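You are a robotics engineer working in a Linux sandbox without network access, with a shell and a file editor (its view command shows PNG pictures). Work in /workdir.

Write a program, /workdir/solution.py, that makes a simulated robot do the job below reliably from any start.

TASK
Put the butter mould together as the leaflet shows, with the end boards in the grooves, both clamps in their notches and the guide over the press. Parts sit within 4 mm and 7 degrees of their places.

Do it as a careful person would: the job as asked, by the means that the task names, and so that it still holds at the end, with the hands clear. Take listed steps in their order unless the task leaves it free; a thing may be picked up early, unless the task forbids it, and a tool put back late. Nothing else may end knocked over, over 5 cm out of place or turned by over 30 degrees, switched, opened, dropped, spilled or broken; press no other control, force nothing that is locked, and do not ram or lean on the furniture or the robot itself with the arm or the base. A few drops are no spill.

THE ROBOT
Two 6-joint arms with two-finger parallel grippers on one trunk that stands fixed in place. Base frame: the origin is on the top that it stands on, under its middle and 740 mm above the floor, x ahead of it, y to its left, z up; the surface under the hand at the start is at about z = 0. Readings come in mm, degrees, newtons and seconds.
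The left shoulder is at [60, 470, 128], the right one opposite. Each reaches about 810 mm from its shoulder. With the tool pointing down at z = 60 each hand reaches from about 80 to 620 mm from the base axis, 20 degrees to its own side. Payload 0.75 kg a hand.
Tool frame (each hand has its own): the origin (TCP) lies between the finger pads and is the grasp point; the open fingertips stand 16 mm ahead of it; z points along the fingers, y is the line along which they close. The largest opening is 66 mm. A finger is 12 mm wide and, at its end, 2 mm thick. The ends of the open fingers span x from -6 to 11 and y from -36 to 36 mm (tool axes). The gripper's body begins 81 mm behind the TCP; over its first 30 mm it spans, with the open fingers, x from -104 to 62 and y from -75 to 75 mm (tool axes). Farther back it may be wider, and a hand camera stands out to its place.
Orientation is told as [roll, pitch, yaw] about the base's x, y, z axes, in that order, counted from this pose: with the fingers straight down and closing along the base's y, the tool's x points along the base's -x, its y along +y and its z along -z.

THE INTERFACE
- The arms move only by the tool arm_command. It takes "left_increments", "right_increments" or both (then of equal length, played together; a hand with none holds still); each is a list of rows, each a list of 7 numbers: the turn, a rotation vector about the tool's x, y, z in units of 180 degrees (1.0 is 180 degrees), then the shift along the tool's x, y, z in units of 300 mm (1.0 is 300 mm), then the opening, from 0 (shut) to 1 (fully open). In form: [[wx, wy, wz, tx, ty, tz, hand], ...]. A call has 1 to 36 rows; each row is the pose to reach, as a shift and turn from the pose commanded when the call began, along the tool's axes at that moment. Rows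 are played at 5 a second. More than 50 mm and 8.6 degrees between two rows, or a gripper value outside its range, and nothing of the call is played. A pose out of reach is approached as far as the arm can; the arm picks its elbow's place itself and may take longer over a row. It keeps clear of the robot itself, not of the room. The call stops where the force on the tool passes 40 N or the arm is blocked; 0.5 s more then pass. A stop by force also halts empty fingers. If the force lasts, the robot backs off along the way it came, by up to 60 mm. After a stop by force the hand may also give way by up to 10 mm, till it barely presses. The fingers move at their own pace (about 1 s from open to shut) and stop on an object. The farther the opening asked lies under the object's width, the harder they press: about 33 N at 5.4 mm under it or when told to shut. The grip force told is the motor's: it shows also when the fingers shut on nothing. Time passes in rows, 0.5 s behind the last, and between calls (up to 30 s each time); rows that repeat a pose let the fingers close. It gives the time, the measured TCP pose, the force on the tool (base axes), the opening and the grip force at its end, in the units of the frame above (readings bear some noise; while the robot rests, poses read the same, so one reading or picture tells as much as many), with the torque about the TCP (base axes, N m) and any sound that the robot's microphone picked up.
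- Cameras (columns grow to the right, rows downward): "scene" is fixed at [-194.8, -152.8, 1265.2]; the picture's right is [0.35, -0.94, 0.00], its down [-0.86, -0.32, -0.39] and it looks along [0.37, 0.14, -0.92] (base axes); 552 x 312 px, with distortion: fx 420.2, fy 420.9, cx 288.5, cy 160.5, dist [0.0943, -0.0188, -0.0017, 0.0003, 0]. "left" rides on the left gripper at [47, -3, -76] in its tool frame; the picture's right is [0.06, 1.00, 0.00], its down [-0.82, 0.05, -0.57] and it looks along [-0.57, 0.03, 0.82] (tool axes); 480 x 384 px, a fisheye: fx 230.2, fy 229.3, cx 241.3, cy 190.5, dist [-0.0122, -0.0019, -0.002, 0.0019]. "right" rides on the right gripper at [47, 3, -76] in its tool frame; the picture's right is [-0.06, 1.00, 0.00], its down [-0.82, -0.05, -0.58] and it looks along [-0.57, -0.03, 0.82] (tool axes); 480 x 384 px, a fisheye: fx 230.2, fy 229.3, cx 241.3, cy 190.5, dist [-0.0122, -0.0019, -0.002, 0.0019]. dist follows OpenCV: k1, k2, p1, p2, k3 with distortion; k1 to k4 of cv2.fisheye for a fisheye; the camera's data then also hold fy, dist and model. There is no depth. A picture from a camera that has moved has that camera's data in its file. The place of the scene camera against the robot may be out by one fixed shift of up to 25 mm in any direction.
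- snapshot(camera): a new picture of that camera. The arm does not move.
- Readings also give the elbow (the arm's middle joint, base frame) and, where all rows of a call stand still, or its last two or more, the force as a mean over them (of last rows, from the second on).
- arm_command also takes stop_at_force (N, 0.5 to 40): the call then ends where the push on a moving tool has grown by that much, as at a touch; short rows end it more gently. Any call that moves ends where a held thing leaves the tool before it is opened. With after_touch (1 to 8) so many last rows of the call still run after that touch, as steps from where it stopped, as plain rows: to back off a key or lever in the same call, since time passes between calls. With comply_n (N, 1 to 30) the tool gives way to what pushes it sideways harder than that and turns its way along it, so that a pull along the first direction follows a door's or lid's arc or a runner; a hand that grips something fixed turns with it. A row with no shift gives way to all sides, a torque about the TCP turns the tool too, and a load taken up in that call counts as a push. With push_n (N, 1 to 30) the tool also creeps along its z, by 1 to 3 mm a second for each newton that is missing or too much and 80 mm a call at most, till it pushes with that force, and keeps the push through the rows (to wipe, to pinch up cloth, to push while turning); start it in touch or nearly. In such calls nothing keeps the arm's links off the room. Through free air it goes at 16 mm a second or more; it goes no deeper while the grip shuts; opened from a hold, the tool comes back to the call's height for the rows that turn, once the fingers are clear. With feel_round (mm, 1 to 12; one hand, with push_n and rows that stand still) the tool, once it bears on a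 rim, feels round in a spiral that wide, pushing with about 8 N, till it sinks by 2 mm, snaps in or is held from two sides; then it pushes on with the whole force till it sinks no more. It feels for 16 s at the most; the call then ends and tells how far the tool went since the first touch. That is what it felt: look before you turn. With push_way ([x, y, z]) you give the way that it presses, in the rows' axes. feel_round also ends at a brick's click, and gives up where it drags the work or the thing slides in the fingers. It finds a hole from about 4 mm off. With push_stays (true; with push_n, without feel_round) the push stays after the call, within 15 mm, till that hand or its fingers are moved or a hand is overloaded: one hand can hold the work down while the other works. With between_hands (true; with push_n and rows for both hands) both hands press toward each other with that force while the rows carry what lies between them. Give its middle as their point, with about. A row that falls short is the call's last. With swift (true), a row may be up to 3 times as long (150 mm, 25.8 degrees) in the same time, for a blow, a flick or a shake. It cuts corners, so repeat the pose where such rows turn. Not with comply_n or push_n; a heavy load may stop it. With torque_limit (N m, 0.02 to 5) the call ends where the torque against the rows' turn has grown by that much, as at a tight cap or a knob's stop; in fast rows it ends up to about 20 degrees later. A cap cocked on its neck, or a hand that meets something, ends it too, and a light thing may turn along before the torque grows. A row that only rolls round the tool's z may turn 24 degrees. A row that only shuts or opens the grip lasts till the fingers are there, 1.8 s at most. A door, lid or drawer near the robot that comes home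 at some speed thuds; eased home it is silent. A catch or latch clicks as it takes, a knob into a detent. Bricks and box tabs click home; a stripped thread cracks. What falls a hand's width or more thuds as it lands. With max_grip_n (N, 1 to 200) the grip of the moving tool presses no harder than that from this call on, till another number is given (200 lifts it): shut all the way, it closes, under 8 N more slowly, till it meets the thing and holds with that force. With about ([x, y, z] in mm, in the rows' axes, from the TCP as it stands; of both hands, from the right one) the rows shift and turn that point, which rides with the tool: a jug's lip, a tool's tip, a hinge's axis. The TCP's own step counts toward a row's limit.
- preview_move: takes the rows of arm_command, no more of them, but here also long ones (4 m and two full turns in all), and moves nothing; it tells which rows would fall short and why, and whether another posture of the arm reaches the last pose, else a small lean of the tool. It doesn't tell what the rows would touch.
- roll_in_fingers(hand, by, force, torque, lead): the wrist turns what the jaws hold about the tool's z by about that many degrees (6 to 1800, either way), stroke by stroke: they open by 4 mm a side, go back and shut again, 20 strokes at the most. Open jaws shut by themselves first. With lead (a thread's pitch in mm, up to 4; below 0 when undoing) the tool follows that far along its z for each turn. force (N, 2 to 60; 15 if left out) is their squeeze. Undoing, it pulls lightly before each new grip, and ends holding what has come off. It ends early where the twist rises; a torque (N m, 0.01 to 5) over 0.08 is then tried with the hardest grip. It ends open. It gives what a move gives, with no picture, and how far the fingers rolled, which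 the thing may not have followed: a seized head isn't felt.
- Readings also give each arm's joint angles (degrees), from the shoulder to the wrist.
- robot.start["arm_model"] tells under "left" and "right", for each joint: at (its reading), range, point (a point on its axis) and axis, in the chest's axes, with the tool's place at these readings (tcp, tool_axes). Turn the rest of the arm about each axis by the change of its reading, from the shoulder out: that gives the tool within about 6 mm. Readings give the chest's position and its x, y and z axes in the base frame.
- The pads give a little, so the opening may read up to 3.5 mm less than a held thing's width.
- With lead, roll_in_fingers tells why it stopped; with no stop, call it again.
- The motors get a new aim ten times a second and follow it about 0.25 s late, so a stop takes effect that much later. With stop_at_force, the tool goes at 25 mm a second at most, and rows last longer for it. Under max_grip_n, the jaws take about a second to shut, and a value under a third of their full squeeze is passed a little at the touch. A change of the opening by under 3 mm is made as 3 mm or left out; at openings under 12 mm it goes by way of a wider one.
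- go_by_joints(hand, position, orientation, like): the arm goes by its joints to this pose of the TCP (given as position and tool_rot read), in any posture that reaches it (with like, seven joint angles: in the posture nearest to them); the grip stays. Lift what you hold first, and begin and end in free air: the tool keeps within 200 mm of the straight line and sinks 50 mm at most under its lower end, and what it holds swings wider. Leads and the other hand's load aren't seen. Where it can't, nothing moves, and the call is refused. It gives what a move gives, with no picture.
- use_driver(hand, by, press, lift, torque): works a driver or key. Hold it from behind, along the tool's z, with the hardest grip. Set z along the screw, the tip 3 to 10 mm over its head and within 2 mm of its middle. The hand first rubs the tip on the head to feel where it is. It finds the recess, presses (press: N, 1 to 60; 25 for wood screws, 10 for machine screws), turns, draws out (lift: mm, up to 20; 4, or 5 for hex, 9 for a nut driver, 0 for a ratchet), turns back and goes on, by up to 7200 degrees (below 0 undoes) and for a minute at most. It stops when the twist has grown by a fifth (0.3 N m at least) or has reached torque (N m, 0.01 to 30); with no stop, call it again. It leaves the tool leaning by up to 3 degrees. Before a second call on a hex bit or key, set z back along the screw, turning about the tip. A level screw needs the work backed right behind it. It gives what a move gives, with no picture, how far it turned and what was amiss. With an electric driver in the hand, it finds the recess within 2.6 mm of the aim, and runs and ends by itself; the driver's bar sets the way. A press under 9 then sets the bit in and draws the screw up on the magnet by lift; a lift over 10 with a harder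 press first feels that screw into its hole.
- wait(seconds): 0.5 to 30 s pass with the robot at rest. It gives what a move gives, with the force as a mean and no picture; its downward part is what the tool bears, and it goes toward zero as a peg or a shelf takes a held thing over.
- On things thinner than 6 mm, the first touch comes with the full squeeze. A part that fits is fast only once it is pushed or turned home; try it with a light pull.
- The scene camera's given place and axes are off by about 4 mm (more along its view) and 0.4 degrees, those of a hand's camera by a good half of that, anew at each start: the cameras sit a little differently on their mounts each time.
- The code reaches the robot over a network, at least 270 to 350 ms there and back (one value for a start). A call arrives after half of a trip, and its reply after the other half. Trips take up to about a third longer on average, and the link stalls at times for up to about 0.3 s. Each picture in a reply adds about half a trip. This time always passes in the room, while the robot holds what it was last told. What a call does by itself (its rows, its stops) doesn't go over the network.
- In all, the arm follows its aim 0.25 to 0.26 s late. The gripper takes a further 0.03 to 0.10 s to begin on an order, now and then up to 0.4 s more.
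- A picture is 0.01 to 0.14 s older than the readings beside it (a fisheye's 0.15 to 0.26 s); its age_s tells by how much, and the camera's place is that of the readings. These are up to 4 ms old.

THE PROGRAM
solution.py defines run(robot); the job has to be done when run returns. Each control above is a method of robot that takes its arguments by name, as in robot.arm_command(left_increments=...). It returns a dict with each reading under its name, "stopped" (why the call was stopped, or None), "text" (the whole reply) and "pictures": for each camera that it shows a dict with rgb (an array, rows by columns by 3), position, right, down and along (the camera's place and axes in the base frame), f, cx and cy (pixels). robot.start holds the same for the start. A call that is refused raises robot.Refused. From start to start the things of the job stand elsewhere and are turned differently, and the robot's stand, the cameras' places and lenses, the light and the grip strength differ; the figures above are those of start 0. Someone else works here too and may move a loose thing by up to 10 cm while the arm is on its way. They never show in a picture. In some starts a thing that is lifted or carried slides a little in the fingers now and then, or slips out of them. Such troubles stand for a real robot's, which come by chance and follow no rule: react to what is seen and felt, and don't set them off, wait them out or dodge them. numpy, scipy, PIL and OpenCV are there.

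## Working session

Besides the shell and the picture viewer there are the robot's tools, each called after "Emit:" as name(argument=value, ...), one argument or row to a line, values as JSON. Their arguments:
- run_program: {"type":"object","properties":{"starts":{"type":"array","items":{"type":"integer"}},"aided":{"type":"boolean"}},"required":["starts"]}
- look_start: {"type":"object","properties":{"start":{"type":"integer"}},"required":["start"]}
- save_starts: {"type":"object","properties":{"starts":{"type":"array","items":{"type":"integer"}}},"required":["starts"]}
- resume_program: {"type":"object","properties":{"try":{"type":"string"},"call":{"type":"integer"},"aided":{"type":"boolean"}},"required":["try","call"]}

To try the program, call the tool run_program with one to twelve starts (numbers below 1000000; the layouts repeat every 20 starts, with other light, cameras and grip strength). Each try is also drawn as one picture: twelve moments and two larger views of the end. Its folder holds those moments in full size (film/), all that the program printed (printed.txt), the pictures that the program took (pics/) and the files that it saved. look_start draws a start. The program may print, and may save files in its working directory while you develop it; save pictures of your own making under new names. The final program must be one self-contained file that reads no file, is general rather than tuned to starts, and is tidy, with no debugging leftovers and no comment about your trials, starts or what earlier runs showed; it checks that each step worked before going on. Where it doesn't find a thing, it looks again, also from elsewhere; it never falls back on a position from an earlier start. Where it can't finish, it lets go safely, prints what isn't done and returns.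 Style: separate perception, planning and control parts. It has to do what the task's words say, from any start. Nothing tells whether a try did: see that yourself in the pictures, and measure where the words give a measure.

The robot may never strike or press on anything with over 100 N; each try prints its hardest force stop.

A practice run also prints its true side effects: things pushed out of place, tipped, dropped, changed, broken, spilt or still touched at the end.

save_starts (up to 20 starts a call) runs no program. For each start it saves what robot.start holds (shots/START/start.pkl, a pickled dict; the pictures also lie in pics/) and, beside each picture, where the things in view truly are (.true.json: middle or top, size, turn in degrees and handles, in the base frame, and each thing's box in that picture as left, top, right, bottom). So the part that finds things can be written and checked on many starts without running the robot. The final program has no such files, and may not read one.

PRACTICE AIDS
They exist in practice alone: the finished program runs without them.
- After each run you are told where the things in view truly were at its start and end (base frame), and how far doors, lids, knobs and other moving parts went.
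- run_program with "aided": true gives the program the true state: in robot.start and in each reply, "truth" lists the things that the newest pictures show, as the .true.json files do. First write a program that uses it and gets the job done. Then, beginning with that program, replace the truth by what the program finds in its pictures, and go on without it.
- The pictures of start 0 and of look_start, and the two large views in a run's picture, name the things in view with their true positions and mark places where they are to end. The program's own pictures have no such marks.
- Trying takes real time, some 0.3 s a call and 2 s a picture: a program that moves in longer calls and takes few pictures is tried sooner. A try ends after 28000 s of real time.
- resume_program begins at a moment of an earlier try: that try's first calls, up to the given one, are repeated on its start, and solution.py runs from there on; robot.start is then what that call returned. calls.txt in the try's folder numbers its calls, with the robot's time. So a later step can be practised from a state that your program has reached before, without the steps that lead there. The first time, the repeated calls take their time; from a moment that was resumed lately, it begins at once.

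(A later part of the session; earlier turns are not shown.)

```bash
cd /workdir && cat src/p5_eyes.py
```

```text
# ======================================================================================
# Perception: finding the things by their colours and keeping track of them
# ======================================================================================

def ways_to_sit(kind):
    """Poses of a part in its seat's frame: first the right one, then riding on a rim, leaning, or turned over."""
    span, level, rim = {"side": (90, 0, 9), "clamp": (SLOT_Y, CLAMP_LEG, 8), "guide": (SLOT_Y + 7, 0, 12)}.get(kind, (50, 0, 10))
    ways = [np.eye(4), shift(z=rim)]
    if kind in ("side", "clamp", "guide"):
        ways += [shift(z=level + rim / 2) @ turn("y", math.degrees(end * rim / span / 2)) @ shift(z=-level) for end in (-1, 1)]
    if kind == "side":
        ways += [shift(z=6.0) @ turn("x", angle) @ shift(z=-4.5) for angle in (-17, 17)]
    if kind == "end":
        ways += [shift(x, 0, 39) @ turn("y", 90) @ pose(-SHAPES[kind].middle) for x in (-4, 0, 4)]
    if kind == "guide":
        ways.append(shift(z=GUIDE_LEG + SHAPES[kind].high[2]) @ turn("x", 180))
    return ways


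class Stain:
    """Where a picture shows the colour of a kind of thing, though the known bodies would show another."""

    WOODS = [MATERIALS.index(material) for material in ("wood", "pale", "dark")]

    def __init__(self, camera, bodies, kind):
        self.camera, self.bodies, self.step = camera, bodies, 2 if camera.fisheye else 1
        seen = tones(camera.rgb[::self.step, ::self.step])
        self.rays = camera.rays(self.step * np.indices(seen.shape[:2])[::-1].reshape(2, -1).T)
        self.depth, _, self.expected = cast(bodies, camera.frame[:3, 3], self.rays)
        self.usable = camera.usable[::self.step, ::self.step] > 0
        self.own = FELT if kind == "mat" else SHAPES[kind].material[0]
        seen, ahead = seen.reshape(-1, 3), camera.frame[0, 3] + self.depth * self.rays[:, 0]
        table = self.usable.ravel() & (self.expected == TABLE) & (ahead < MAT_AREA[1, 0])
        if table.sum() > 300:                      # the lit part of the table tells the light's strength and cast
            errors = seen[table] - PALETTE[TABLE]
            seen = seen - np.median(errors[errors[:, 0] >= np.median(errors[:, 0])], axis=0)
        self.evidence, self.most = self._evidence(seen), self._evidence(np.tile(PALETTE[self.own], (len(seen), 1)))
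        self.image = cv2.resize(self.evidence, camera.usable.shape[::-1], interpolation=cv2.INTER_LINEAR)

    @staticmethod
    def _misfit(seen, material):
        """How unlike a material the tones are, allowing for shade."""
        error, vivid = seen - PALETTE[material], np.abs(PALETTE[material] - PALETTE[TABLE])
        shade = np.clip(error[:, :1], -0.7, 0.0) * np.where(np.asarray(material)[..., None] < FELT, Outline.SHADOW, (1, 0, 0))
        allowed = [0.3, 0.03, 0.045] + [0.0, 0.25, 0.25] * vivid + 0.15 * np.abs(shade)
        return np.minimum((((error - shade) / allowed) ** 2).sum(1) + (shade[:, 0] / 0.7) ** 2, 10.0)

    def _evidence(self, seen):
        """For every pixel: how much likelier it shows the thing than what is expected there, from -1 to 1."""
        rivals = [self._misfit(seen, self.expected)] + [self._misfit(seen, wood) + 3.0 for wood in self.WOODS if wood != self.own]
        least = -1.0 if self.own in self.WOODS else -0.15       # much of the mat's felt is covered
        evidence = np.clip((np.min(rivals, axis=0) - self._misfit(seen, self.own)) / 4, least, 1).reshape(self.usable.shape)
        return cv2.GaussianBlur((evidence * self.usable).astype(np.float32), (0, 0), 0.8)

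    def explained(self, body):
        """How much of the colour a body there would explain; and as a share, less what shows round the body."""
        depth = cast([body], self.camera.frame[:3, 3], self.rays)[0]
        own = (depth < cast([], self.camera.frame[:3, 3], self.rays)[0]).reshape(self.usable.shape)
        wide, near = (cv2.dilate(own.astype(np.uint8), np.ones((size, size), np.uint8)) for size in (9, 5))
        front = (depth < self.depth).reshape(own.shape) & own
        amount, most = float(self.evidence[front].sum()), max(self.most[front].sum(), 0.4 * own.sum(), 1.0)
        ring = np.maximum(self.evidence[(wide > near) & self.usable], 0.0)
        return amount, amount / most - ring.sum() / max(len(ring), 1)


def likely_places(stain, kind, area):
    """For each way a thing may rest, the few frames in an area at which most of its colour shows."""
    shape, camera = SHAPES[kind], stain.camera
    step = 12.0 if kind == "mat" else 6.0
    spots = np.stack(np.meshgrid(*(np.arange(low, high + step, step) for low, high in area.T), [0.0]), -1)[:, :, 0]
    spots[..., 2] = cv2.medianBlur(np.rint(heights_under(stain.bodies, spots)).astype(np.uint8), 9)
    spots = spots.reshape(-1, 3)
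    for mat in (body for body in stain.bodies if body.kind == "mat"):
        near = cv2.dilate(stain.image, np.ones((31, 31) if camera.fisheye else (9, 9), np.uint8))
        near = camera.sample(camera.project(spots + (0, 0, 12))[None], near)[0] > 0.3
        spots = spots[near & (apply(inverse(mat.frame), spots)[:, 0] < LEAFLET_X)]
    skin = shape.skin[np.random.default_rng(0).permutation(len(shape.skin))[:400 if kind == "mat" else 70]]
    size, sights, places = shape.high - shape.low, unit(spots - camera.frame[:3, 3]), []
    for number, rest in enumerate(resting_poses(kind) if len(spots) else ()):
        period = 180 if kind != "side" and abs(rest[2, 2]) > 0.99 else 360
        yaws = np.arange(-24, 25, 3) if kind == "mat" else np.arange(0, period, 10)
        turned = [turn("z", yaw) @ rest for yaw in yaws]
        shares = np.array([camera.sample(camera.project(spots[:, None] + apply(frame, skin)), stain.image).mean(1)
                           for frame in turned])
        areas = np.array([np.abs(sights @ frame[:3, :3]) @ (size.prod() / size) for frame in turned])
        scores = shares * (shares > 0.1) * areas ** (1.0 if kind == "mat" else 0.5)
        for _ in range(3 if number else 4):
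            way, spot = np.unravel_index(scores.argmax(), scores.shape)
            if scores[way, spot] > 0:
                places.append(pose(spots[spot]) @ turned[way])
            apart = np.linalg.norm(spots - spots[spot], axis=1)
            scores *= np.where(apart < 50, 0.8, 1.0) * ~np.outer(np.abs(wrap(yaws - yaws[way], period)) < 25, apart < 20)
    return places


def ways_to_rest(bodies, kind, frame):
    """A frame itself, unless the thing would be deep in another; and lowered and tilted onto what lies under it."""
    shape = SHAPES[kind]
    points, middle = apply(frame, shape.skin), apply(frame, shape.middle)
    slopes = np.column_stack([np.ones(len(points)), (points - middle)[:, :2]])
    room = points[:, 2] - heights_under(bodies, points)
    rise, along_x, along_y = linprog((1, 0, 0), -slopes, room, bounds=[(None, None), (-0.6, 0.6), (-0.6, 0.6)]).x
    settled = nudged(frame, np.array([0, 0, rise, math.atan(along_y), -math.atan(along_x), 0]), middle)
    if max(distance(frame, settled)) < 3.0:
        return [frame]
    return [frame, settled] if np.mean(room < -4.0) < 0.25 else [settled]


def plausibility(body, others):
    """How readily a pose is believed: things mostly stand upright, and they neither hover nor sink in."""
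    points = apply(body.frame, body.shape.skin)
    room = points[:, 2] - heights_under(others, points)
    sunk = -np.percentile(room[points[:, 2] < points[:, 2].min() + 1.5], 75)
    usual = np.interp(lean(body.frame), (10, 30, 130, 140), (1.0, 0.78, 0.78, 0.62))
    return usual * np.interp(max(sunk, room.min()), (2.0, 5.0), (1.0, 0.4))


def find_lens(camera, told_lens):
    """A hand camera's true pose in the tool's frame, from where the open fingers show in its picture."""
    camera.frame, fingers = told_lens, Body("fingers", np.eye(4))
    for roots in finger_points(FULL_OPENING, FINGER.skin[np.abs(FINGER.skin[:, 2] + 44) < 8]):
        camera.hide(roots, 12)
    fit = Fit(camera, told_lens[:3, 3], [fingers], block_diag(spread(2.2, 0.15), spread(0.02, 0.005)), [fingers])
    return camera.frame if fit.quality("fingers") > 0.5 else told_lens


@dataclass(frozen=True)
class Sighting:
    """A place where a thing might be."""

    merit: float
    share: float                                   # of its edge points that were found
    cover: float                                   # how well its colour shows there
    frame: np.ndarray
    belief: tuple                                  # what would then be believed


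class Eyes:
    """Takes pictures and keeps the belief in step with them."""

    MATCHED = 0.55                                 # the share of edge points that confirms a place
    SURE = 0.8                                     # with this share no other place is looked for
    PRESENT = 0.4                                  # with less a thing isn't there
    FOUND = 0.27                                   # the least product of this share and the cover of its colour
    WRONG_COLOUR = -0.45                           # with less cover the edges are those of another thing
    SURPRISE = 2.5                                 # the merit by which a less likely story has to be better
    ENOUGH = 25                                    # so many edge points must show to judge by

    def __init__(self, robot, belief):
        self.robot, self.belief = robot, belief
        self.firm = set()                          # things confirmed by a hand's camera
        self.seated = {}                           # for each filled seat: the part in it
        self.match = {}                            # for each thing: the share of its edges in the last fit
        self.stood = {}                            # for a thing that went missing: where it last was upright
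        self.mistaken = []                         # (name, middle) of sightings that a near look didn't bear out
        self.last_told = {}                        # for each hand: its pose at the last picture

    def group(self, name):
        """The things that move with this one."""
        if name == "mat":
            return [name] + [body.name for body in self.belief.others(name, *(held for held, _ in self.belief.held.values()))]
        mould = ["base", *self.seated.values()]
        return mould if name in mould else [name]

    def snapshot(self, name):
        return Camera(name, self.robot.snapshot(camera=name)["pictures"][name])

    def scene_picture(self, joints):
        """A new picture of the scene camera, without what the arms cover at these readings."""
        camera = self.snapshot("scene")
        self.belief.aim(camera)
        for side in SIDES:
            for points in arm_hulls(side, joints[side]):
                if apply(inverse(camera.frame), points)[:, 2].min() > 0:
                    camera.hide(points, 2)
        return camera

    def hand_picture(self, side, told_tool, opening):
        """A new picture of a hand at rest with these readings."""
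        camera = self.snapshot(side)
        camera.told = told_tool
        self.prepare(camera, opening)
        self.belief.aim(camera)
        return camera

    def prepare(self, camera, opening):
        """Leave out the hand's own fingers, and allow for the way it has come since its last picture."""
        mount = self.belief.mounts[camera.name]
        camera.frame, camera.jaws = mount.lens, (mount.lens, opening)
        for corners, _ in FINGER_PIECES:
            lines = np.linspace(corners[:, None], corners[None], 7).reshape(-1, 3)
            for points in finger_points(opening, lines):
                camera.hide(points, 4)
        mm, degrees = distance(self.last_told.get(camera.name, camera.told), camera.told)
        self.belief.fade(camera.name, 0.93 * math.exp(-mm / 150 - degrees / 60))
        self.last_told[camera.name] = camera.told

    def find_mat(self, camera):
        """Search a picture for the mat, with the boards in its racks."""
        belief, saved = self.belief, self.belief.save()

        def attempt(frame):
            belief.put("mat", frame, spread(0.1, 0.02))
            for kind, racks in (("side", SIDE_RACKS), ("end", END_RACKS)):
                for number, rack in enumerate(racks, 1):
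                    belief.put(f"{kind} {number}", frame @ rack, spread((1.0, 0.4, 0.2), (0.2, 0.05, 0.3)))
            belief.loosen(list(belief.bodies), spread((16.0, 16.0, 0.1), (0.02, 0.02, 2.0)))
            fit = belief.observe(camera, list(belief.bodies))
            sighting = Sighting(fit.quality(*belief.bodies), fit.quality("mat"), 1.0, belief["mat"].frame, belief.save())
            belief.restore(saved)
            belief.aim(camera)
            return sighting

        belief.aim(camera)
        sightings = [attempt(frame) for frame in likely_places(Stain(camera, [], "mat"), "mat", MAT_AREA)]
        for count in (2, 2, 1):
            sightings = [attempt(each.frame) for each in sorted(sightings, key=lambda each: -each.merit)[:count]]
        if not sightings or sightings[0].share < self.PRESENT:
            return False
        belief.restore(sightings[0].belief)
        self.firm = set(belief.bodies)
        return True

    def take_stock(self, camera):
        """See in a picture of the scene whether the mat has been shifted, and which loose parts have left their places."""
        self._follow(camera, self.group("mat"), [self.doubt_at_rest("mat", mm, mm / 4) for mm in (0.1, 8.0, 35.0)], self.PRESENT)
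        for body in self.belief.others("mat", *self.group("base")):
            if not self._follow(camera, [body.name], [self.doubt_at_rest(body.name, 1.5, 1.5)], self.PRESENT).get(body.name, True):
                if self.match[body.name] < self.PRESENT:
                    self.lose(body.name)

    def find(self, camera, name, around=None, radius=130.0):
        """Search a picture for a thing, everywhere or round a point. If it isn't found nothing changes."""
        belief, kind, group = self.belief, kind_of(name), self.group(name)
        belief.aim(camera)
        saved, others = belief.save(), belief.others(*group)
        riders = {part: inverse(belief[name].frame) @ belief[part].frame for part in group[1:]}
        area = WORK_AREA if around is None else np.clip(around[:2] + [[-radius], [radius]], *WORK_AREA)
        stain = Stain(camera, others, kind)

        def attempt(frame, least=3 * self.ENOUGH):
            belief.put(name, frame, spread(0.2, 0.1))
            for part, place in riders.items():
                belief.attach(part, frame @ place, name, spread(0.5, 0.3))
            belief.loosen(group, self.doubt_at_rest(name, 5.0, 6.0))
            fit = belief.observe(camera, group)
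            share = fit.quality(*group) * (sum(fit.shown.values()) >= least)
            amount, cover = stain.explained(belief[name])
            merit = plausibility(belief[name], belief.others(*group)) * share ** (5 if camera.fisheye else 2) * amount
            sighting = Sighting(merit, share, cover, belief[name].frame, belief.save())
            belief.restore(saved)
            belief.aim(camera)
            return sighting

        frames = [way for frame in likely_places(stain, kind, area) for way in ways_to_rest(others, kind, frame)]
        sightings = [attempt(frame) for frame in frames]
        if name in belief.bodies:
            sightings.append(attempt(belief[name].frame, self.ENOUGH))
        sightings += [attempt(each.frame) for each in sorted(sightings, key=lambda each: -each.merit)[:3] if each.share < 0.9]
        mistaken = [middle for other, middle in self.mistaken if other == name and not camera.fisheye]
        sightings = [each for each in sightings if each.share > self.MATCHED and each.share * each.cover > self.FOUND
                     and all(np.linalg.norm(apply(each.frame, SHAPES[kind].middle) - middle) > 25 for middle in mistaken)]
        if not sightings:
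            return False
        best = max(sightings, key=lambda each: each.merit)
        self.match[name] = best.share
        self._note_standing(name)
        belief.restore(best.belief)
        belief.loosen(group, self.doubt_at_rest(name, 2.0, 2.0))
        self.firm -= set(group)
        if len(group) == 1:
            self._choose_symmetry(belief[name], saved[0].get(name))
        return True

    def make_sure(self, camera, name, verdict, sure=SURE):
        """Whether a thing is where a near picture has just been searched for it; unless it fits well, try other poses."""
        if verdict.get(name) and (self.match.get(name, 0.0) > sure or len(self.group(name)) > 1):
            return True
        if self.find(camera, name, self.belief[name].middle, 45.0):
            return True
        stain = Stain(camera, self.belief.others(*self.group(name)), kind_of(name))
        return bool(verdict.get(name)) and stain.explained(self.belief[name])[1] > self.WRONG_COLOUR

    def _note_standing(self, name):
        if name in self.belief.bodies and lean(self.belief[name].frame) < 30:
            self.stood[name] = self.belief[name].middle

    def _choose_symmetry(self, body, before):
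        """Of the frames in which a part looks the same, keep the one nearest to its earlier frame.

        An end board even looks the same both ways up; when it falls over, its foot stays nearer to where it stood.
        """
        if body.kind == "end" and body.name in self.stood:
            if body.frame[:3, 2] @ (unit((body.middle - self.stood[body.name]) * (1, 1, 0)) + (0, 0, 1)) < 0:
                body.frame = body.frame @ pose(body.shape.middle) @ turn("y", 180) @ pose(-body.shape.middle)
        if before is not None:
            body.frame = min((body.frame @ half for half in half_turns(body.kind)), key=lambda frame: distance(before, frame)[1])

    def doubt_at_rest(self, name, mm, degrees):
        """A thing that stands or lies flat on a level surface can only slide and turn; otherwise it may also lean."""
        body = self.belief[name]
        if len(self.group(name)) == 1:
            points = apply(body.frame, body.shape.skin)
            feet = points[points[:, 2] < points[:, 2].min() + 8.0][::2]
            floor = heights_under(self.belief.others(name), feet[:, None] + [(-6, -6, 0), (-6, 6, 0), (6, -6, 0), (6, 6, 0)])
            if np.ptp(floor) > 2.0 or abs(wrap(lean(body.frame), 90)) > 3.0 or abs(feet[:, 2].min() - floor.mean()) > 4.0:
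                return spread((mm, mm, 0.5 * mm), (0.7 * degrees, 0.7 * degrees, degrees))
        return spread((mm, mm, 0.06 * mm), (0.03 * degrees, 0.03 * degrees, degrees))

    def track(self, camera, wanted=None):
        """Update the belief from a hand's picture, above all about a wanted thing and about what is held.

        Returns, for each thing that should show well in it, whether it is where it is believed to be.
        """
        belief = self.belief
        belief.aim(camera)
        held = belief.held.get(camera.name, [None])[0]
        for body in belief.others("mat", *self.seated.values()):
            belief.loosen(self.group(body.name), spread((0.1, 0.1, 0.02), (0.01, 0.01, 0.06)))
        self._confine(0.85)
        shown = {body.name: Outline(camera, body, belief.others(), 60).count for body in belief.others(held)}
        names = [name for name in shown if shown[name] >= 6]
        target = [name for name in self.group(wanted) if name in names]
        verdict = self._anchor(camera, [name for name in names if name in self.firm and name not in target])
        if held:
            verdict.update(self._follow(camera, [held], self._slides(camera, held)))
        if target:
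            moves = [self.doubt_at_rest(self.group(wanted)[0], mm, 0.7 * mm) for mm in (0.3, 3.0, 10.0)]
            verdict.update(self._follow(camera, target, moves))
        for name in names:
            if name not in self.firm and name not in target and shown[name] >= 40:
                verdict.update(self._follow(camera, [name], [self.doubt_at_rest(name, 1.5, 1.5)]))
        belief.aim(camera)
        return verdict

    def shows_mould(self, verdict):
        """Whether what track() has told agrees with the believed place of the mould."""
        return np.mean([verdict[name] for name in self.group("base") if name in verdict] or [1.0]) > 0.3

    def _slides(self, camera, name):
        """How a held thing may have moved in the fingers: hardly, by a slide, or by a turn about their tips."""
        tool = camera.frame @ inverse(self.belief.mounts[camera.name].lens)
        roll = 2.0 if kind_of(name) in ("press", "guide") else 0.1
        link = lever(self.belief[name].middle - apply(tool, (3.0, 0.0, FINGERTIP - 6.0)))
        return [link @ spread(mm, degrees, tool) @ link.T for mm, degrees in (
            ((0.3, 0.05, 0.3), (roll / 4, 0.3, 0.05)), ((3.5, 0.2, 5.0), (roll, 4.0, roll)), ((2.0, 0.2, 2.0), (roll, 10.0, roll)))]

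    def _judge(self, fit, names):
        return {name: fit.quality(name) > self.MATCHED for name in names if fit.shown[name] >= self.ENOUGH}

    def _anchor(self, camera, names):
        """Fix the camera by the things that are known well, leaving out those that don't match."""
        belief, saved = self.belief, self.belief.save()
        if not names:
            return {}
        fit = belief.observe(camera, names)
        verdict = self._judge(fit, names)
        if all(verdict.values()):
            return verdict
        best = (0.0, saved)
        good = [name for name in names if verdict.get(name, True)]
        for subset, widened in ((good, False), (names, True), (["mat"], True)):
            belief.restore(saved)
            if widened:
                belief.unsettle(camera.name, spread(6.0, 2.5))
            if subset and set(subset) <= set(names):
                fit = belief.observe(camera, subset)
                if fit.quality(*subset) > self.MATCHED and fit.merit - self.SURPRISE * widened > best[0]:
                    best = (fit.merit - self.SURPRISE * widened, belief.save())
                    verdict.update(self._judge(fit, subset))
        belief.restore(best[1])
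        return verdict

    def _follow(self, camera, names, moves, least=MATCHED):
        """Fit things that may have moved together, under each allowance for that, and keep the best fit."""
        belief, saved, fits = self.belief, self.belief.save(), []
        for rank, move in enumerate(moves):
            if rank < 2 or max(fit.quality(*names) for _, fit, _ in fits) < self.SURE:
                belief.loosen(self.group(names[0]), move)
                fit = belief.observe(camera, names)
                fits.append((fit.merit - self.SURPRISE * rank, fit, belief.save()))
                belief.restore(saved)
        _, fit, fitted = max(fits, key=lambda each: each[0])
        self.match[names[0]] = fit.quality(*names)
        if sum(fit.shown.values()) < self.ENOUGH:
            return {}
        if fit.quality(*names) < least:
            return {name: False for name in names}
        belief.restore(fitted)
        if camera.fisheye and sum(fit.shown.values()) > 2 * self.ENOUGH:
            self.firm.update(names)
        return {names[0]: True, **self._judge(fit, names)}

    def examine(self, camera, seat):
        """Try in a picture each way in which the part of a seat may sit.

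        Returns the merit of each, and the best share of edges found; None if the part doesn't show.
        """
        belief, saved, fits = self.belief, self.belief.save(), []
        name, place = self.seated[seat], self.belief["base"].frame @ SEATS[seat]
        belief.loosen(self.group("base"), self.doubt_at_rest("base", 0.5, 0.3))
        loosened = belief.save()
        for number, way in enumerate(ways_to_sit(kind_of(seat))):
            belief.attach(name, place @ way, "base", spread((1.2, 1.2, 0.8), (2.5, 0.8, 1.0), place) if number else 2 * self._play(name, place))
            fits.append(belief.observe(camera, [name]))
            belief.restore(loosened)
        belief.restore(saved)
        belief.aim(camera)
        if fits[0].shown[name] < self.ENOUGH:
            return None
        return np.array([fit.merit for fit in fits]), max(fit.quality(name) for fit in fits)

    # ---- what the hands do to the things

    def grab(self, side, name, tool, hold):
        """The fingers have shut on a thing, drawing it to their middle."""
        belief = self.belief
        grip = inverse(tool) @ belief[name].frame
        belief.held[side] = (name, inverse(belief.mounts[side].lens) @ shift(y=-(grip @ hold)[1, 3]) @ grip)
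        roll = 1.5 if kind_of(name) in ("press", "guide") else 0.4
        belief.put(name, belief[name].frame, spread((1.0, 0.8, 1.0), (roll, 1.0, 0.8), tool))
        self.mistaken = []

    def release(self, side, tool):
        """The fingers have let go of their thing, which stays about where it was."""
        belief = self.belief
        name, grip = belief.held.pop(side)
        belief.put(name, tool @ belief.mounts[side].lens @ grip, spread(2.0, 2.0))
        self.firm.discard(name)

    def lose(self, name):
        """A thing has slipped out of the fingers or left its seat, and may be anywhere."""
        self.belief.held = {side: held for side, held in self.belief.held.items() if held[0] != name}
        self.firm.discard(name)
        self._note_standing(name)
        del self.belief.bodies[name]

    def seat(self, name, seat, frame):
        """A part has gone into its seat, and from now on moves with the mould."""
        self.belief.attach(name, frame, "base", self._play(name, frame))
        self.seated[seat] = name
        self.firm.add(name)

    def disturb(self):
        """Allow that a touch has shifted the mould, and the parts within their play."""
        self.belief.loosen(self.group("base"), spread((1.0, 1.0, 0.05), (0.03, 0.03, 0.6)))
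        self._confine(0.6)

    @staticmethod
    def _play(name, frame):
        """How far a part can move in its seat."""
        return spread((0.4, 0.45, 0.25), (0.6, 0.2, 0.35), frame) * (2.5 if kind_of(name) in ("press", "guide") else 1.0)

    def _confine(self, kept):
        """Seated parts move within their play: keep only a share of what was seen of them."""
        for seat, name in self.seated.items():
            place = self.belief["base"].frame @ SEATS[seat]
            if place[:3, 0] @ self.belief[name].frame[:3, 0] < 0:
                place = place @ turn("z", 180)
            self.belief.attach(name, place, "base", self._play(name, place), kept)
```

```bash
cd /workdir && cat src/p6_arm.py
```

```text
# ======================================================================================
# Control: moving a soft arm
# ======================================================================================

class Trouble(Exception):
    """A step didn't work out; what is said tells why."""


def read_pose(reply, side):
    rotation = Rotation.from_euler("xyz", reply[side + "_tool_rot"], degrees=True).as_matrix()
    return pose(reply[side + "_position"], rotation) @ DOWN


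class Arm:
    """Moves one arm to true poses.

    A joint stops short of its command by its friction, so the command leads in the way the joint is
    going. What is still missing after a move through free air is added to the next commands.
    """

    FRICTION = np.array([0.18, 0.75, 0.2, 0.1, 0.15, 0.18])
    SMALLEST = np.array([0.07, 0.3, 0.12, 0.12, 0.12, 0.12])

    def __init__(self, robot, side, mount):
        self.robot, self.side, self.mount = robot, side, mount
        self.opening, self.lead, self.sag = FULL_OPENING, np.zeros(6), np.zeros(6)
        self._read(robot.start)
        self.command = tool_pose(side, self.joints)

    @property
    def tool(self):
        return self.mount.tool(self.joints)

    def _read(self, reply):
        self.told, self.width = read_pose(reply, self.side), reply[self.side + "_grip_width"]
        self.joints, self.load = joint_angles(self.side, self.told), reply[self.side + "_wrist_force"][2]

    def _play(self, poses):
        """Command the poses, one a row. If the robot ends the call early, its command is where it stands."""
        for first in range(0, len(poses), 36):
            steps = [inverse(self.command) @ each for each in poses[first:first + 36]]
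            rows = [[*Rotation.from_matrix(step[:3, :3]).as_rotvec() / np.pi, *step[:3, 3] / 300,
                     self.opening / FULL_OPENING] for step in steps]
            try:
                reply = self.robot.arm_command(**{self.side + "_increments": np.array(rows).tolist()})
            except self.robot.Refused as refusal:
                raise Trouble(f"the {self.side} arm refused to move: {refusal}") from refusal
            self._read(reply)
            self.command = poses[first:first + 36][-1]
            if reply["stopped"] or "out of reach" in reply["text"]:
                self.command, self.lead = tool_pose(self.side, self.joints - self.sag), np.zeros(6)
                raise Trouble(f"the {self.side} arm was stopped: {reply['stopped'] or 'out of reach'}")

    def follow(self, path, touching=False):
        """Pass through joint positions, a row for each."""
        poses, previous = [], self.joints
        moving = np.abs(np.array(path) - self.joints).max(0) > self.SMALLEST
        for joints in path:
            change = np.where(moving, joints - previous, 0.0)
            self.lead = np.clip(self.lead + change / 0.08, -1.0, 1.0)
            last, goal = poses[-1] if poses else self.command, tool_pose(self.side, joints + self.lead * self.FRICTION - self.sag)
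            mm, degrees = distance(last, goal)
            poses += between(last, goal, int(max(mm / 48, degrees / 8.3)) + 1)
            previous = joints
        far = np.abs(path[-1] - self.joints).max() > 3.0
        self._play(poses + 2 * poses[-1:])
        if not touching or self.tool[2, 3] < self.mount.tool(path[-1])[2, 3] - 1.0:
            self.sag = np.clip(self.sag + (0.8 if far else 0.5) * (self.joints - path[-1]), -3.0, 3.0)

    def line(self, start, goal, step):
        """Joint positions along a straight way between two tool poses."""
        mm, degrees = distance(start, goal)
        return [self.mount.joints(each) for each in between(start, goal, int(max(mm / step, 5 * degrees / step)) + 1)]

    def move(self, goal, step=8.0, touching=False):
        """Go straight to a tool pose, at so many mm a row."""
        path = self.line(self.tool, goal, step)
        if min(map(slack, path)) < min(-4.0, slack(self.joints) - 0.5):
            raise Trouble(f"the {self.side} arm can't reach there")
        self.follow(path, touching)

    def raised(self, tool, height):
        """The tool pose that much higher, drawn in toward the shoulder as far as the arm needs."""
        inward = unit((shoulder(self.side) - tool[:3, 3]) * (1, 1, 0))
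        for way in range(0, 200, 4):
            higher = pose(way * inward + (0, 0, height)) @ tool
            joints = self.mount.joints(higher)
            if joints[2] > 26 and joints[4] < 121:
                break
        return higher

    def travel(self, goal, cruise, step=40.0):
        """Go to a tool pose by way of a height: up, across by the joints, and down."""
        ends = []
        for tool in (self.tool, goal):
            rise = max(cruise - tool[2, 3], 0.0)
            ends.append([self.mount.joints(self.raised(tool, rise * k / 6) if k and rise else tool) for k in range(7)])
        corners = np.array([self.joints] + ends[0][1:] + ends[1][::-1])
        speeds = np.array([9.0, 9.0, 9.0, 6.0, 6.0, 5.2])
        length = np.concatenate([[0.0], np.cumsum(np.linalg.norm(np.diff(corners, axis=0) * speeds, axis=1) + 1e-6)])
        count = int(length[-1] / step) + 3
        pace = np.minimum(np.minimum(np.arange(count) + 1.0, count - np.arange(count)), 3.0)
        way = np.cumsum(pace) / pace.sum() * length[-1]
        self.follow(list(np.array([np.interp(way, length, column) for column in corners.T]).T))

    def relax(self):
        """Stop pressing on whatever the tool touches."""
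        self.lead = np.zeros(6)
        goal = tool_pose(self.side, self.joints - self.sag)
        self._play(between(self.command, goal, int(distance(self.command, goal)[0] / 10) + 1))

    def set_opening(self, opening):
        """Open or shut the fingers, and wait till they are there."""
        rows = 2 + int(abs(opening - self.width) / 13)
        self.opening = opening
        self._play([self.command] * rows)
```

```bash
cd /workdir && cat src/p7_plan.py
```

```text
# ======================================================================================
# Planning: where the parts belong, how to take them, and where the base should stand
# ======================================================================================

@dataclass(frozen=True)
class Handling:
    """How a kind of part is pinched and put in."""

    width: float                                   # between the fingers
    tips: float                                    # height of the fingertips in the part's frame
    angles: tuple                                  # turns about z of the closing line, from the y axis
    gates: tuple                                   # heights over its seat at which it has to fit into something
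    play: tuple                                    # how exactly it has to arrive there, along and across
    last: float = 2.5                              # the height from which it slides home by its own weight
    release: float = 11.0                          # by so much the fingers open to let it go
    offsets: tuple = (0.0,)                        # places of the pinch along the part
    edge: tuple = ()                               # a lower edge that goes through the last gate first,
    tilt: float = 0.0                              # with the part tilted by so much


HANDLING = {"side": Handling(14.0, 42.0, (0, 180), (9.0,), (1.4, 0.9), release=24.0, edge=(90, 0, 0), tilt=3.5),
            "end": Handling(10.0, 36.0, (0, 180), (65.0,), (1.0, 0.7), 11.0, 20.0, (0.0, -7.0, 7.0, -13.0, 13.0)),
            "clamp": Handling(14.0, 29.0, (0, 180), (28.0, 8.0), (1.2, 0.9), 1.0, edge=(0, 7, CLAMP_LEG), tilt=15.0),
            "press": Handling(28.0, 76.0, tuple(range(0, 360, 15)), (65.0,), (0.9, 0.9), release=16.0),
            "guide": Handling(48.0, 15.0, tuple(a + b for a in (0, 180) for b in range(-45, 46, 15)), (35.0, 12.0), (1.0, 1.0))}

# Pinches for a part that has fallen over: the point between the fingers, the axis they close along, the width there.
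# A side is too high for the fingers, so it is taken by the lug between a notch and its end.
ODD_PINCHES = {"side": [((x, 0, z), 0, 5.5) for x in (-87.25, 87.25) for z in (70, 72, 74, 76, 78)],
               "end": [((x, 0, 33), 2, 65.0) for x in (-27, -20, -13, 13, 20, 27)]
               + [((x, 0, z), 1, 10.0) for x in (-27, 27) for z in (14, 24)],
               "clamp": [((x, 0, 29), axis, width) for x in (-36, -28, 28, 36) for axis, width in ((1, 14.0), (2, 18.0))],
               "press": [((0, 0, 45), axis, 19.0) for axis in (0, 1)]
               + [((x, y, 6), 2, 12.0) for x in (-44, 0, 44) for y in (-24, 0, 24) if x or y],
               "guide": [((x, 0, 20), axis, width) for x in (-37, 37) for axis, width in ((1, 22.0), (2, 16.0))]}
HOVER = 18.0                                       # the height over a gate from which the seat is looked at
LIFT = 32.0                                        # the height at which a taken part is looked at


def seat_frame(belief, seat, seated):
    """Where a part belongs, going by where the parts that take it truly stand."""
    base, frame = belief["base"].frame, SEATS[seat]
    if kind_of(seat) == "side":
        return base @ shift(y=0.2 * np.sign(frame[1, 3])) @ frame

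    def top(other, x=0.0):
        body = belief[seated[other]]
        return apply(inverse(base) @ body.frame, (x, 0, body.shape.high[2]))

    near, far = top("side -y", frame[0, 3]), top("side +y", -frame[0, 3])
    middle, yaw = (near + far) / 2, math.degrees(math.atan2(near[0] - far[0], far[1] - near[1]))
    if seat == "press":
        middle[0], yaw = (top("end -x")[0] + top("end +x")[0]) / 2, yaw / 2
    if seat == "guide":
        knob = top("press")
        middle, yaw = np.clip(middle * (0, 1, 0), knob - 0.9, knob + 0.9), 0.0
    return base @ shift(middle[0], middle[1], frame[2, 3]) @ turn("z", yaw) @ pose(rotation=frame[:3, :3])


def pinch(tips, angle, tilt):
    """The tool's pose with its fingertips at a point, turned about z and tilted about the closing line."""
    return pose(tips) @ turn("z", angle) @ turn("y", tilt) @ DOWN @ shift(z=-FINGERTIP)


def aslant(tool):
    """The shift that raises a tool by 1 mm and keeps between its fingers what is there."""
    closing = tool[:3, 1]
    return (np.array([0.0, 0.0, 1.0]) - closing[2] * closing) / (1.0 - closing[2] ** 2)


def pole_clearance(points):
    return (np.hypot(points[:, 0], points[:, 1]) - np.where(points[:, 2] < 85, 50, 32)).min()


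def leaflet_clearance(belief, points):
    """The leaflet leans back behind the mat, and behind every part that lies there."""
    mat = inverse(belief["mat"].frame)
    foot = max(LEAFLET_X - 18.0, *(apply(mat, body.middle)[0] + 45.0 for body in belief.others()))
    return (foot + 0.6 * points[:, 2] - apply(mat, points)[:, 0]).min()


def clearance(belief, points, *ignored):
    """The least distance of points from the things, the table, the robot's pole and the leaflet."""
    gaps = [body.shape.gap(apply(inverse(body.frame), points)) for body in belief.others(*ignored)]
    return min(gaps + [points[:, 2].min(), pole_clearance(points), leaflet_clearance(belief, points)])


def rack_clearance(belief, points):
    return RACKS.gap(apply(inverse(belief["mat"].frame), points * (1, 1, 0) + (0, 0, MAT_TOP + 6)))


def hand_clearance(belief, tool, opening, *ignored):
    """The room round the fingers; the palm has to keep farther off."""
    fingers = clearance(belief, apply(tool, np.vstack(finger_points(opening))), *ignored)
    return min(fingers, clearance(belief, apply(tool, PALM.skin)) - 8.0)


def hands_apart(giving, taking):
    """The room between two hands on the same part, while the taking one comes in."""
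    points = np.vstack([*finger_points(taking.opening), PALM.skin])
    points = np.vstack([apply(inverse(giving.hold) @ taking.hold @ shift(z=-back), points) for back in (0, 12, 30)])
    fingers = min(FINGER.gap(points * (1, side, 1) - (0, giving.width / 2, 0)) for side in (1, -1))
    return min(fingers, PALM.gap(points) - 8.0)


def strain(arm, tools):
    """What it costs an arm to take these poses; infinite if it can't."""
    joints = [arm.mount.joints(tool) for tool in tools]
    least = min(map(slack, joints))
    return np.inf if least < 4.0 else 40.0 / (least - 2.0) + 0.01 * max(abs(q[5]) for q in joints)


@dataclass(frozen=True)
class Grasp:
    arm: Arm
    hold: np.ndarray                               # the tool's pose in the part's frame
    width: float
    opening: float


@dataclass(frozen=True)
class Plan:
    """How a part is lifted; and, if it is to be put in, by which grasp, in which seat and which way round."""

    lifting: Grasp
    putting: Grasp = None
    seat: str = None
    half: np.ndarray = None
    offer: np.ndarray = None                       # the part's frame when it is handed over
    goal: np.ndarray = None                        # for what is shifted along the mat: its new frame


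def fitting_opening(belief, name, hold, width):
    """The widest opening with which the fingers can come down round a part; None if there is none."""
    body, openings = belief[name], [min(width + room, FULL_OPENING) for room in (40, 24, 16, 11)]
    tools = [pose(up * aslant(body.frame @ hold)) @ body.frame @ hold for up in (0, 14, 28)]

    def room(tool, opening):
        own = body.shape.gap(apply(inverse(body.frame) @ tool, np.vstack(finger_points(opening))))
        return min(hand_clearance(belief, tool, opening, name), own + 0.5)

    gaps = [min(room(tool, opening) for tool in tools) for opening in openings]
    best = int(np.argmax(np.minimum(gaps, 5.0)))
    return openings[best] if gaps[best] > 0.4 else None


def holds(kind):
    """The pinches of a standing part, each with what it costs."""
    handling = HANDLING[kind]
    for angle, tilt, offset in itertools.product(handling.angles, range(-42, 43, 6), handling.offsets):
        hold = pinch((offset, 0, handling.tips + 4 * abs(math.sin(math.radians(tilt)))), angle, tilt)
        cost = (tilt / 12) ** 2 + abs(wrap(angle, 180)) / 45 + abs(offset) / 12
        if kind == "end":                          # its lean shows only if the camera sees its narrow face
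            cost += max(0.0, SHAPES[kind].high[0] + 20 - abs(apply(hold, LENS)[0])) / 4
        yield hold, cost


def odd_holds(body):
    """The pinches of a part in any pose that come from above, each with its width and what it costs."""
    for (point, axis, width), sign, angle in itertools.product(ODD_PINCHES[body.kind], (1, -1), np.radians(range(0, 360, 15))):
        closing, first, second = np.roll(np.eye(3), -axis, 0)
        fingers = math.cos(angle) * first + math.sin(angle) * second
        site = pose(point, np.column_stack([np.cross(sign * closing, fingers), sign * closing, fingers]))
        slant = lean(body.frame @ site @ DOWN)
        for depth in (6.0, 4.0, 2.0) if slant < 52 else ():
            hold = site @ shift(z=depth - FINGERTIP)
            if body.shape.gap(apply(hold, np.vstack(finger_points(width + 3.0)))) > 0.3:
                cost = (slant / 20) ** 2 - depth / 2
                if body.kind == "side":            # as much of the lug as possible should be between the fingers
                    cost += apply(hold, (3.75, 0, FINGERTIP - 4))[2] / 2
                if width > 60:                     # the finger that comes down last should meet the bevelled foot
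                    cost += abs(point[0]) / 7 - sign
                yield hold, width, cost


def lifting_strain(arm, body, hold):
    tool = body.frame @ hold
    if lean(tool @ DOWN) > 56:
        return np.inf
    return strain(arm, [tool, pose((LIFT + 15) * aslant(tool)) @ tool]) / 2


def placings(arm, kind, hold, goals):
    """How an arm could bring a part that it holds so to the goals: (cost, seat, half turn, tool's pose there)."""
    for (seat, frame), half in itertools.product(goals.items(), half_turns(kind)):
        cost = strain(arm, [frame @ shift(z=up) @ half @ hold for up in (0, HANDLING[kind].gates[0] + HOVER)])
        if cost < np.inf:
            yield cost, seat, half, frame @ half @ hold


def cheapest(options, count=None):
    """The options that are possible, without their costs, the cheapest first."""
    return [option[1:] for option in sorted(options, key=lambda option: option[0])[:count] if option[0] < np.inf]


def plan_direct(belief, arms, name, goals):
    """The easiest way for one hand to take a part and put it at one of the goals; None if there is none."""
    body, handling, options = belief[name], HANDLING[kind_of(name)], []
    for arm, (hold, cost) in itertools.product(arms, holds(body.kind)):
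        cost += lifting_strain(arm, body, hold)
        if cost < np.inf:
            options += [(cost + more, arm, hold, *rest) for more, *rest in placings(arm, body.kind, hold, goals)]
    for arm, hold, seat, half, tool in cheapest(options, 150):
        if hand_clearance(belief, tool, handling.width + handling.release, name) > 0.0:
            opening = fitting_opening(belief, name, hold, handling.width)
            if opening:
                grasp = Grasp(arm, hold, handling.width, opening)
                return Plan(grasp, grasp, seat, half)
    return None


def liftings(belief, arms, name, pinches):
    """The grasps with which a part can be lifted, the easiest first. The pinches are (hold, width, cost)."""
    options = [(cost + lifting_strain(arm, belief[name], hold), arm, hold, width)
               for (hold, width, cost), arm in itertools.product(pinches, arms)]
    for arm, hold, width in cheapest(options, 250):
        opening = fitting_opening(belief, name, hold, width)
        if opening:
            yield Grasp(arm, hold, width, opening)


def plan_lifting(belief, arms, name):
    """The easiest way to lift a part; None if there is none."""
    kind = kind_of(name)
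    for pinches in (((hold, HANDLING[kind].width, cost) for hold, cost in holds(kind)), odd_holds(belief[name])):
        for grasp in liftings(belief, arms, name, pinches):
            return Plan(grasp)
    return None


def crosswise(first, second):
    """Whether two holds point ways that let the two hands meet."""
    return -0.6 < first[:3, 2] @ second[:3, 2] < 0.45


def plan_offer(giving, taking):
    """The best frame for a part while one hand takes it from the other, each leaning to its own side; or None."""
    if not crosswise(giving.hold, taking.hold) or hands_apart(giving, taking) < 4.0:
        return None
    first, second = giving.hold[:3, 2], taking.hold[:3, 2]
    across, up = unit(first - second) * SIDES[giving.arm.side], -unit(first + second)
    centred = inverse(pose((giving.hold + taking.hold)[:3, 3] / 2, np.column_stack([np.cross(across, up), across, up])))
    offers = [shift(x, 0, 225) @ turn("z", yaw) @ turn("y", pitch) @ centred
              for x in (280, 340) for yaw in (0, -25, 25) for pitch in (0, -20)]
    costs = [sum(strain(grasp.arm, [offer @ grasp.hold @ shift(z=-back) for back in (0, 70)]) for grasp in (giving, taking))
             for offer in offers]
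    return offers[int(np.argmin(costs))] if min(costs) < 14.0 else None


def plan_handover(belief, arms, name, goals):
    """How one hand lifts a fallen part and the other takes it over to put it in; None if there is no way."""
    kind, handling, takers = kind_of(name), HANDLING[kind_of(name)], {}
    for arm in arms:
        options = [(cost + more, hold, *rest) for hold, cost in holds(kind) for more, *rest in placings(arm, kind, hold, goals)]
        takers[arm] = [(Grasp(arm, hold, handling.width, min(handling.width + 28.0, FULL_OPENING)), seat, half)
                       for hold, seat, half, tool in cheapest(options, 160)
                       if hand_clearance(belief, tool, handling.width + handling.release, name) > 0.0]
    givers = [arm for arm in arms if any(takers[other] for other in arms if other is not arm)]
    pinches = [each for each in odd_holds(belief[name])
               if any(crosswise(each[0], taker[0].hold) for arm in arms for taker in takers[arm])]
    for giving in itertools.islice(liftings(belief, givers, name, pinches), 40):
        for taking, seat, half in (taker for arm in arms if arm is not giving.arm for taker in takers[arm]):
            offer = plan_offer(giving, taking)
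            if offer is not None:
                return Plan(giving, taking, seat, half, offer)
    return None


def plan_straightening(arms, upright):
    """The easiest pinch of a side that should stand in this frame."""
    options = [(cost + strain(arm, [shift(z=up) @ upright @ hold for up in (0, 55)]), arm, hold)
               for arm, (hold, cost) in itertools.product(arms, holds("side"))]
    _, arm, hold = min(options, key=lambda option: option[0])
    return Grasp(arm, hold, HANDLING["side"].width, FULL_OPENING)


def free_place(belief, arm, name, hold, keep_clear=()):
    """The nearest roomy place on the mat where an arm can set down what it holds; None if there is none."""
    body, mat = belief[name], belief["mat"].frame
    rests = [rest @ half for rest in resting_poses(body.kind) for half in half_turns(body.kind)]
    rest = min(rests, key=lambda rest: lean(rest @ hold @ DOWN) + lean(rest) / 3)
    taken = [Body("base", frame) for frame in (belief["base"].frame, *keep_clear)]
    places = [mat @ shift(x, y, MAT_TOP) @ turn("z", yaw) @ rest
              for x in range(-130, 131, 20) for y in range(-250, 251, 20) for yaw in range(0, 360, 30)]
    places.sort(key=lambda frame: np.dot(distance(body.frame, frame), (1.0, 0.6)))
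    for margin, frame in itertools.product((30.0, 20.0, 10.0), places):
        if (np.abs(apply(inverse(mat) @ frame, body.shape.corners)[:, :2]) > MAT_HALF - 5).any():
            continue
        points = apply(frame, body.shape.skin) * (1, 1, 0) + (0, 0, MAT_TOP + 8)
        if (min(other.shape.gap(apply(inverse(other.frame), points), 60.0) for other in taken) >= 1.5 * margin
                and min(clearance(belief, points + (0, 0, 12), name, "mat"), rack_clearance(belief, points)) >= margin
                and strain(arm, [shift(z=up) @ frame @ hold for up in (0, 50)]) < 6.0
                and hand_clearance(belief, frame @ hold, arm.width + 24, name, "mat") >= margin / 2):
            return frame
    return None


def slope(body):
    """For a board: the angle between its faces and the table; zero when it lies flat."""
    return math.degrees(math.acos(min(abs(body.frame[2, 1]), 1.0)))


def plan_slide(belief, arms, name):
    """The shortest push of two fingertips that brings a lying board to where it can be lifted; None if there is none."""
    body, mat = belief[name], inverse(belief["mat"].frame)
    start, skin, up = body.frame, apply(body.frame, body.shape.skin), body.frame[:3, 1] * np.sign(body.frame[2, 1])
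    flat = nudged(start, np.append(np.zeros(3), math.radians(slope(body)) * unit(np.cross(up, (0, 0, 1)))), body.middle)
    least = min(clearance(belief, skin, name), 0.0) - 2.0
    for margin, length, angle in itertools.product((24.0, 12.0, 4.0), (30, 55, 80, 110, 140), range(0, 360, 10)):
        way = apply(turn("z", angle), (length, 0, 0))
        points = (apply(flat, body.shape.skin) + way) * (1, 1, 0) + (0, 0, MAT_TOP + 8)
        beyond = (np.abs(apply(mat, points)[:, :2]) - MAT_HALF).max(1)
        if ((beyond.max() > -3.0 and beyond.min() < margin)
                or min(clearance(belief, points + (0, 0, 12), name, "mat"), rack_clearance(belief, points)) < margin
                or min(clearance(belief, skin + share * way, name) for share in np.linspace(0.1, 1, 10)) < least):
            continue
        goal = pose(way + (0, 0, MAT_TOP * (beyond.max() < 0) + body.shape.high[1] - body.middle[2])) @ flat
        grasp, body.frame = pushing_grasp(belief, arms, name, way), goal
        liftable = grasp and plan_lifting(belief, arms, name)
        body.frame = start
        if liftable:
            return Plan(grasp, goal=goal)
    return None


def pushing_grasp(belief, arms, name, way):
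    """The easiest way to set two fingertips behind a lying board, with room to push it along; None if there is none."""
    body, angle, opening, options = belief[name], math.degrees(math.atan2(way[1], way[0])), 34.0, []
    lane = pose(body.middle * (1, 1, 0)) @ turn("z", angle)
    points = apply(inverse(lane) @ body.frame, body.shape.skin)
    points = points[np.abs(points[:, 1]) < opening / 2 + 5]
    rear = points[points[:, 0] < points[:, 0].min() + 8.0]
    for arm, half, tilt, depth in itertools.product(arms, (0, 180), (0, -15, 15), (8.0, 6.0, 4.0)):
        tool = lane @ pinch((rear[:, 0].min() - 15.0, 0, rear[:, 2].max() - depth), half, tilt)
        tools = [pose(share * way) @ tool for share in np.linspace(0, 1.3, 7)] + [shift(z=40) @ tool]
        options.append((strain(arm, tools) + abs(tilt) / 10 - depth, arm, tools))
    for arm, tools in cheapest(options):
        if min(hand_clearance(belief, tool, opening, name) for tool in tools) > 1.5:
            return Grasp(arm, inverse(body.frame) @ tools[0], 0.0, opening)
    return None


def workable(belief, arms, base, seats, tilts):
    """Whether the base would stand firm there, with every seat in reach of the arm on its parts' side."""
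    loads = apply(inverse(belief["mat"].frame) @ base, [(x, y, 0) for x in (-68, 68) for y in (-44, 44)])
    if (np.abs(loads[:, :2]) > MAT_HALF).any():
        return False

    def suits(arm, handling, tool):
        return (arm.mount.joints(shift(z=handling.gates[0] + HOVER) @ tool)[2] > 31 and slack(arm.mount.joints(tool)) > 6
                and pole_clearance(apply(tool, PALM.corners)) > 38)

    for seat in seats:
        handling, arm = HANDLING[kind_of(seat)], arms["left" if kind_of(seat) in ("side", "press") else "right"]
        angles = (0, 180) if len(handling.angles) == 2 else (0, -45, 45, 180, 135, 225)
        if not any(suits(arm, handling, base @ SEATS[seat] @ pinch((0, 0, handling.tips), angle, tilt))
                   for angle in angles for tilt in tilts):
            return False
    return True


def plan_base_move(belief, arms, ignored=()):
    """The nearest workable place that the base can be moved to by its rim, and how; None if there is none."""
    start = belief["base"].frame
    level = shift(start[0, 3], start[1, 3], MAT_TOP) @ turn("z", heading(start))
    moves = itertools.product(range(-144, 145, 12), range(-144, 145, 12), range(-90, 91, 10))
    moves = sorted(moves, key=lambda move: math.hypot(move[0], move[1], 1.2 * move[2]))
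    skin = SHAPES["base"].skin
    skin = skin[(np.abs(skin[:, :2]) > (104, 64)).any(1) & (skin[:, 2] > 8)]

    def room(frame):
        points = apply(frame, skin)
        return min(clearance(belief, points, "base", "mat", *ignored), rack_clearance(belief, points))

    for tilts, margin in (((0, -10, 10), 14.0), ((0, -20, 20), 6.0), ((0, -20, 20, -32, 32), 3.0)):
        for x, y, yaw in moves:
            goal = shift(x, y) @ level @ turn("z", yaw)
            if not (workable(belief, arms, shift(x=-6) @ goal, (), tilts) and workable(belief, arms, goal, SEATS, tilts)):
                continue
            if room(goal) < margin or min(map(room, between(level, goal, 8))) < min(4.0, room(level) - 0.5):
                continue
            grasp = rim_grasp(belief, arms, [start] + between(level, goal, 3), ignored)
            if grasp:
                return Plan(grasp, goal=goal)
    return None


def rim_grasp(belief, arms, frames, ignored):
    """The easiest pinch of the base's rim, one finger in a slot, that can follow it through the frames."""
    options = []
    for arm, y, x, angle, tilt in itertools.product(arms.values(), (-59, 59), (0, -30, 30), (0, 180), (0, -12, 12)):
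        hold = pinch((x, y, SLOT_FLOOR + 2.0 + abs(tilt) / 12), angle, tilt)
        tools = [frame @ hold for frame in frames]
        rolls = [arm.mount.joints(tool)[5] for tool in tools]
        if np.ptp(rolls) < 150:
            cost = strain(arm, tools + [shift(z=50) @ tools[0], shift(z=50) @ tools[-1]])
            options.append((cost + (tilt / 8) ** 2 + abs(x) / 20 + tools[0][0, 3] / 20, arm, hold, tools))
    for arm, hold, tools in cheapest(options):
        if all(hand_clearance(belief, tool, 30.0, "base", "mat", *ignored) > 6.0 for tool in tools):
            return Grasp(arm, hold, 18.0, 30.0)
    return None


def plan_clearing(belief, arms):
    """A loose part that keeps the base from a workable place, with the frames that the base would pass."""
    loose = [name for name in belief.bodies if kind_of(name) in ("clamp", "press", "guide")]
    plan = plan_base_move(belief, arms, loose)
    if plan is None or not loose:
        return None
    way = between(belief["base"].frame, plan.goal, 4)
    return min(loose, key=lambda name: min(SHAPES["base"].gap(apply(inverse(frame) @ belief[name].frame,
                                                                     belief[name].shape.skin)) for frame in way)), way


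def viewpoint(arms, spot, range_):
    """An arm and a tool pose from which the hand's camera looks at a spot; None if there is none."""
    options = []
    for arm, tilt, yaw in itertools.product(arms, range(0, -41, -10), (0, -30, 30)):
        away = spot - shoulder(arm.side)
        tool = pinch((0, 0, 0), math.degrees(math.atan2(away[1], away[0])) + yaw, tilt)
        tool = pose(spot - apply(tool, LENS + range_ * np.array([-0.2, 0.0, 1.0]))) @ tool
        if tool[2, 3] > 140:
            options.append((strain(arm, [tool]) + (tilt / 20) ** 2 + abs(yaw) / 30 + np.linalg.norm(away) / 100, arm, tool))
    return next(iter(cheapest(options)), None)
```

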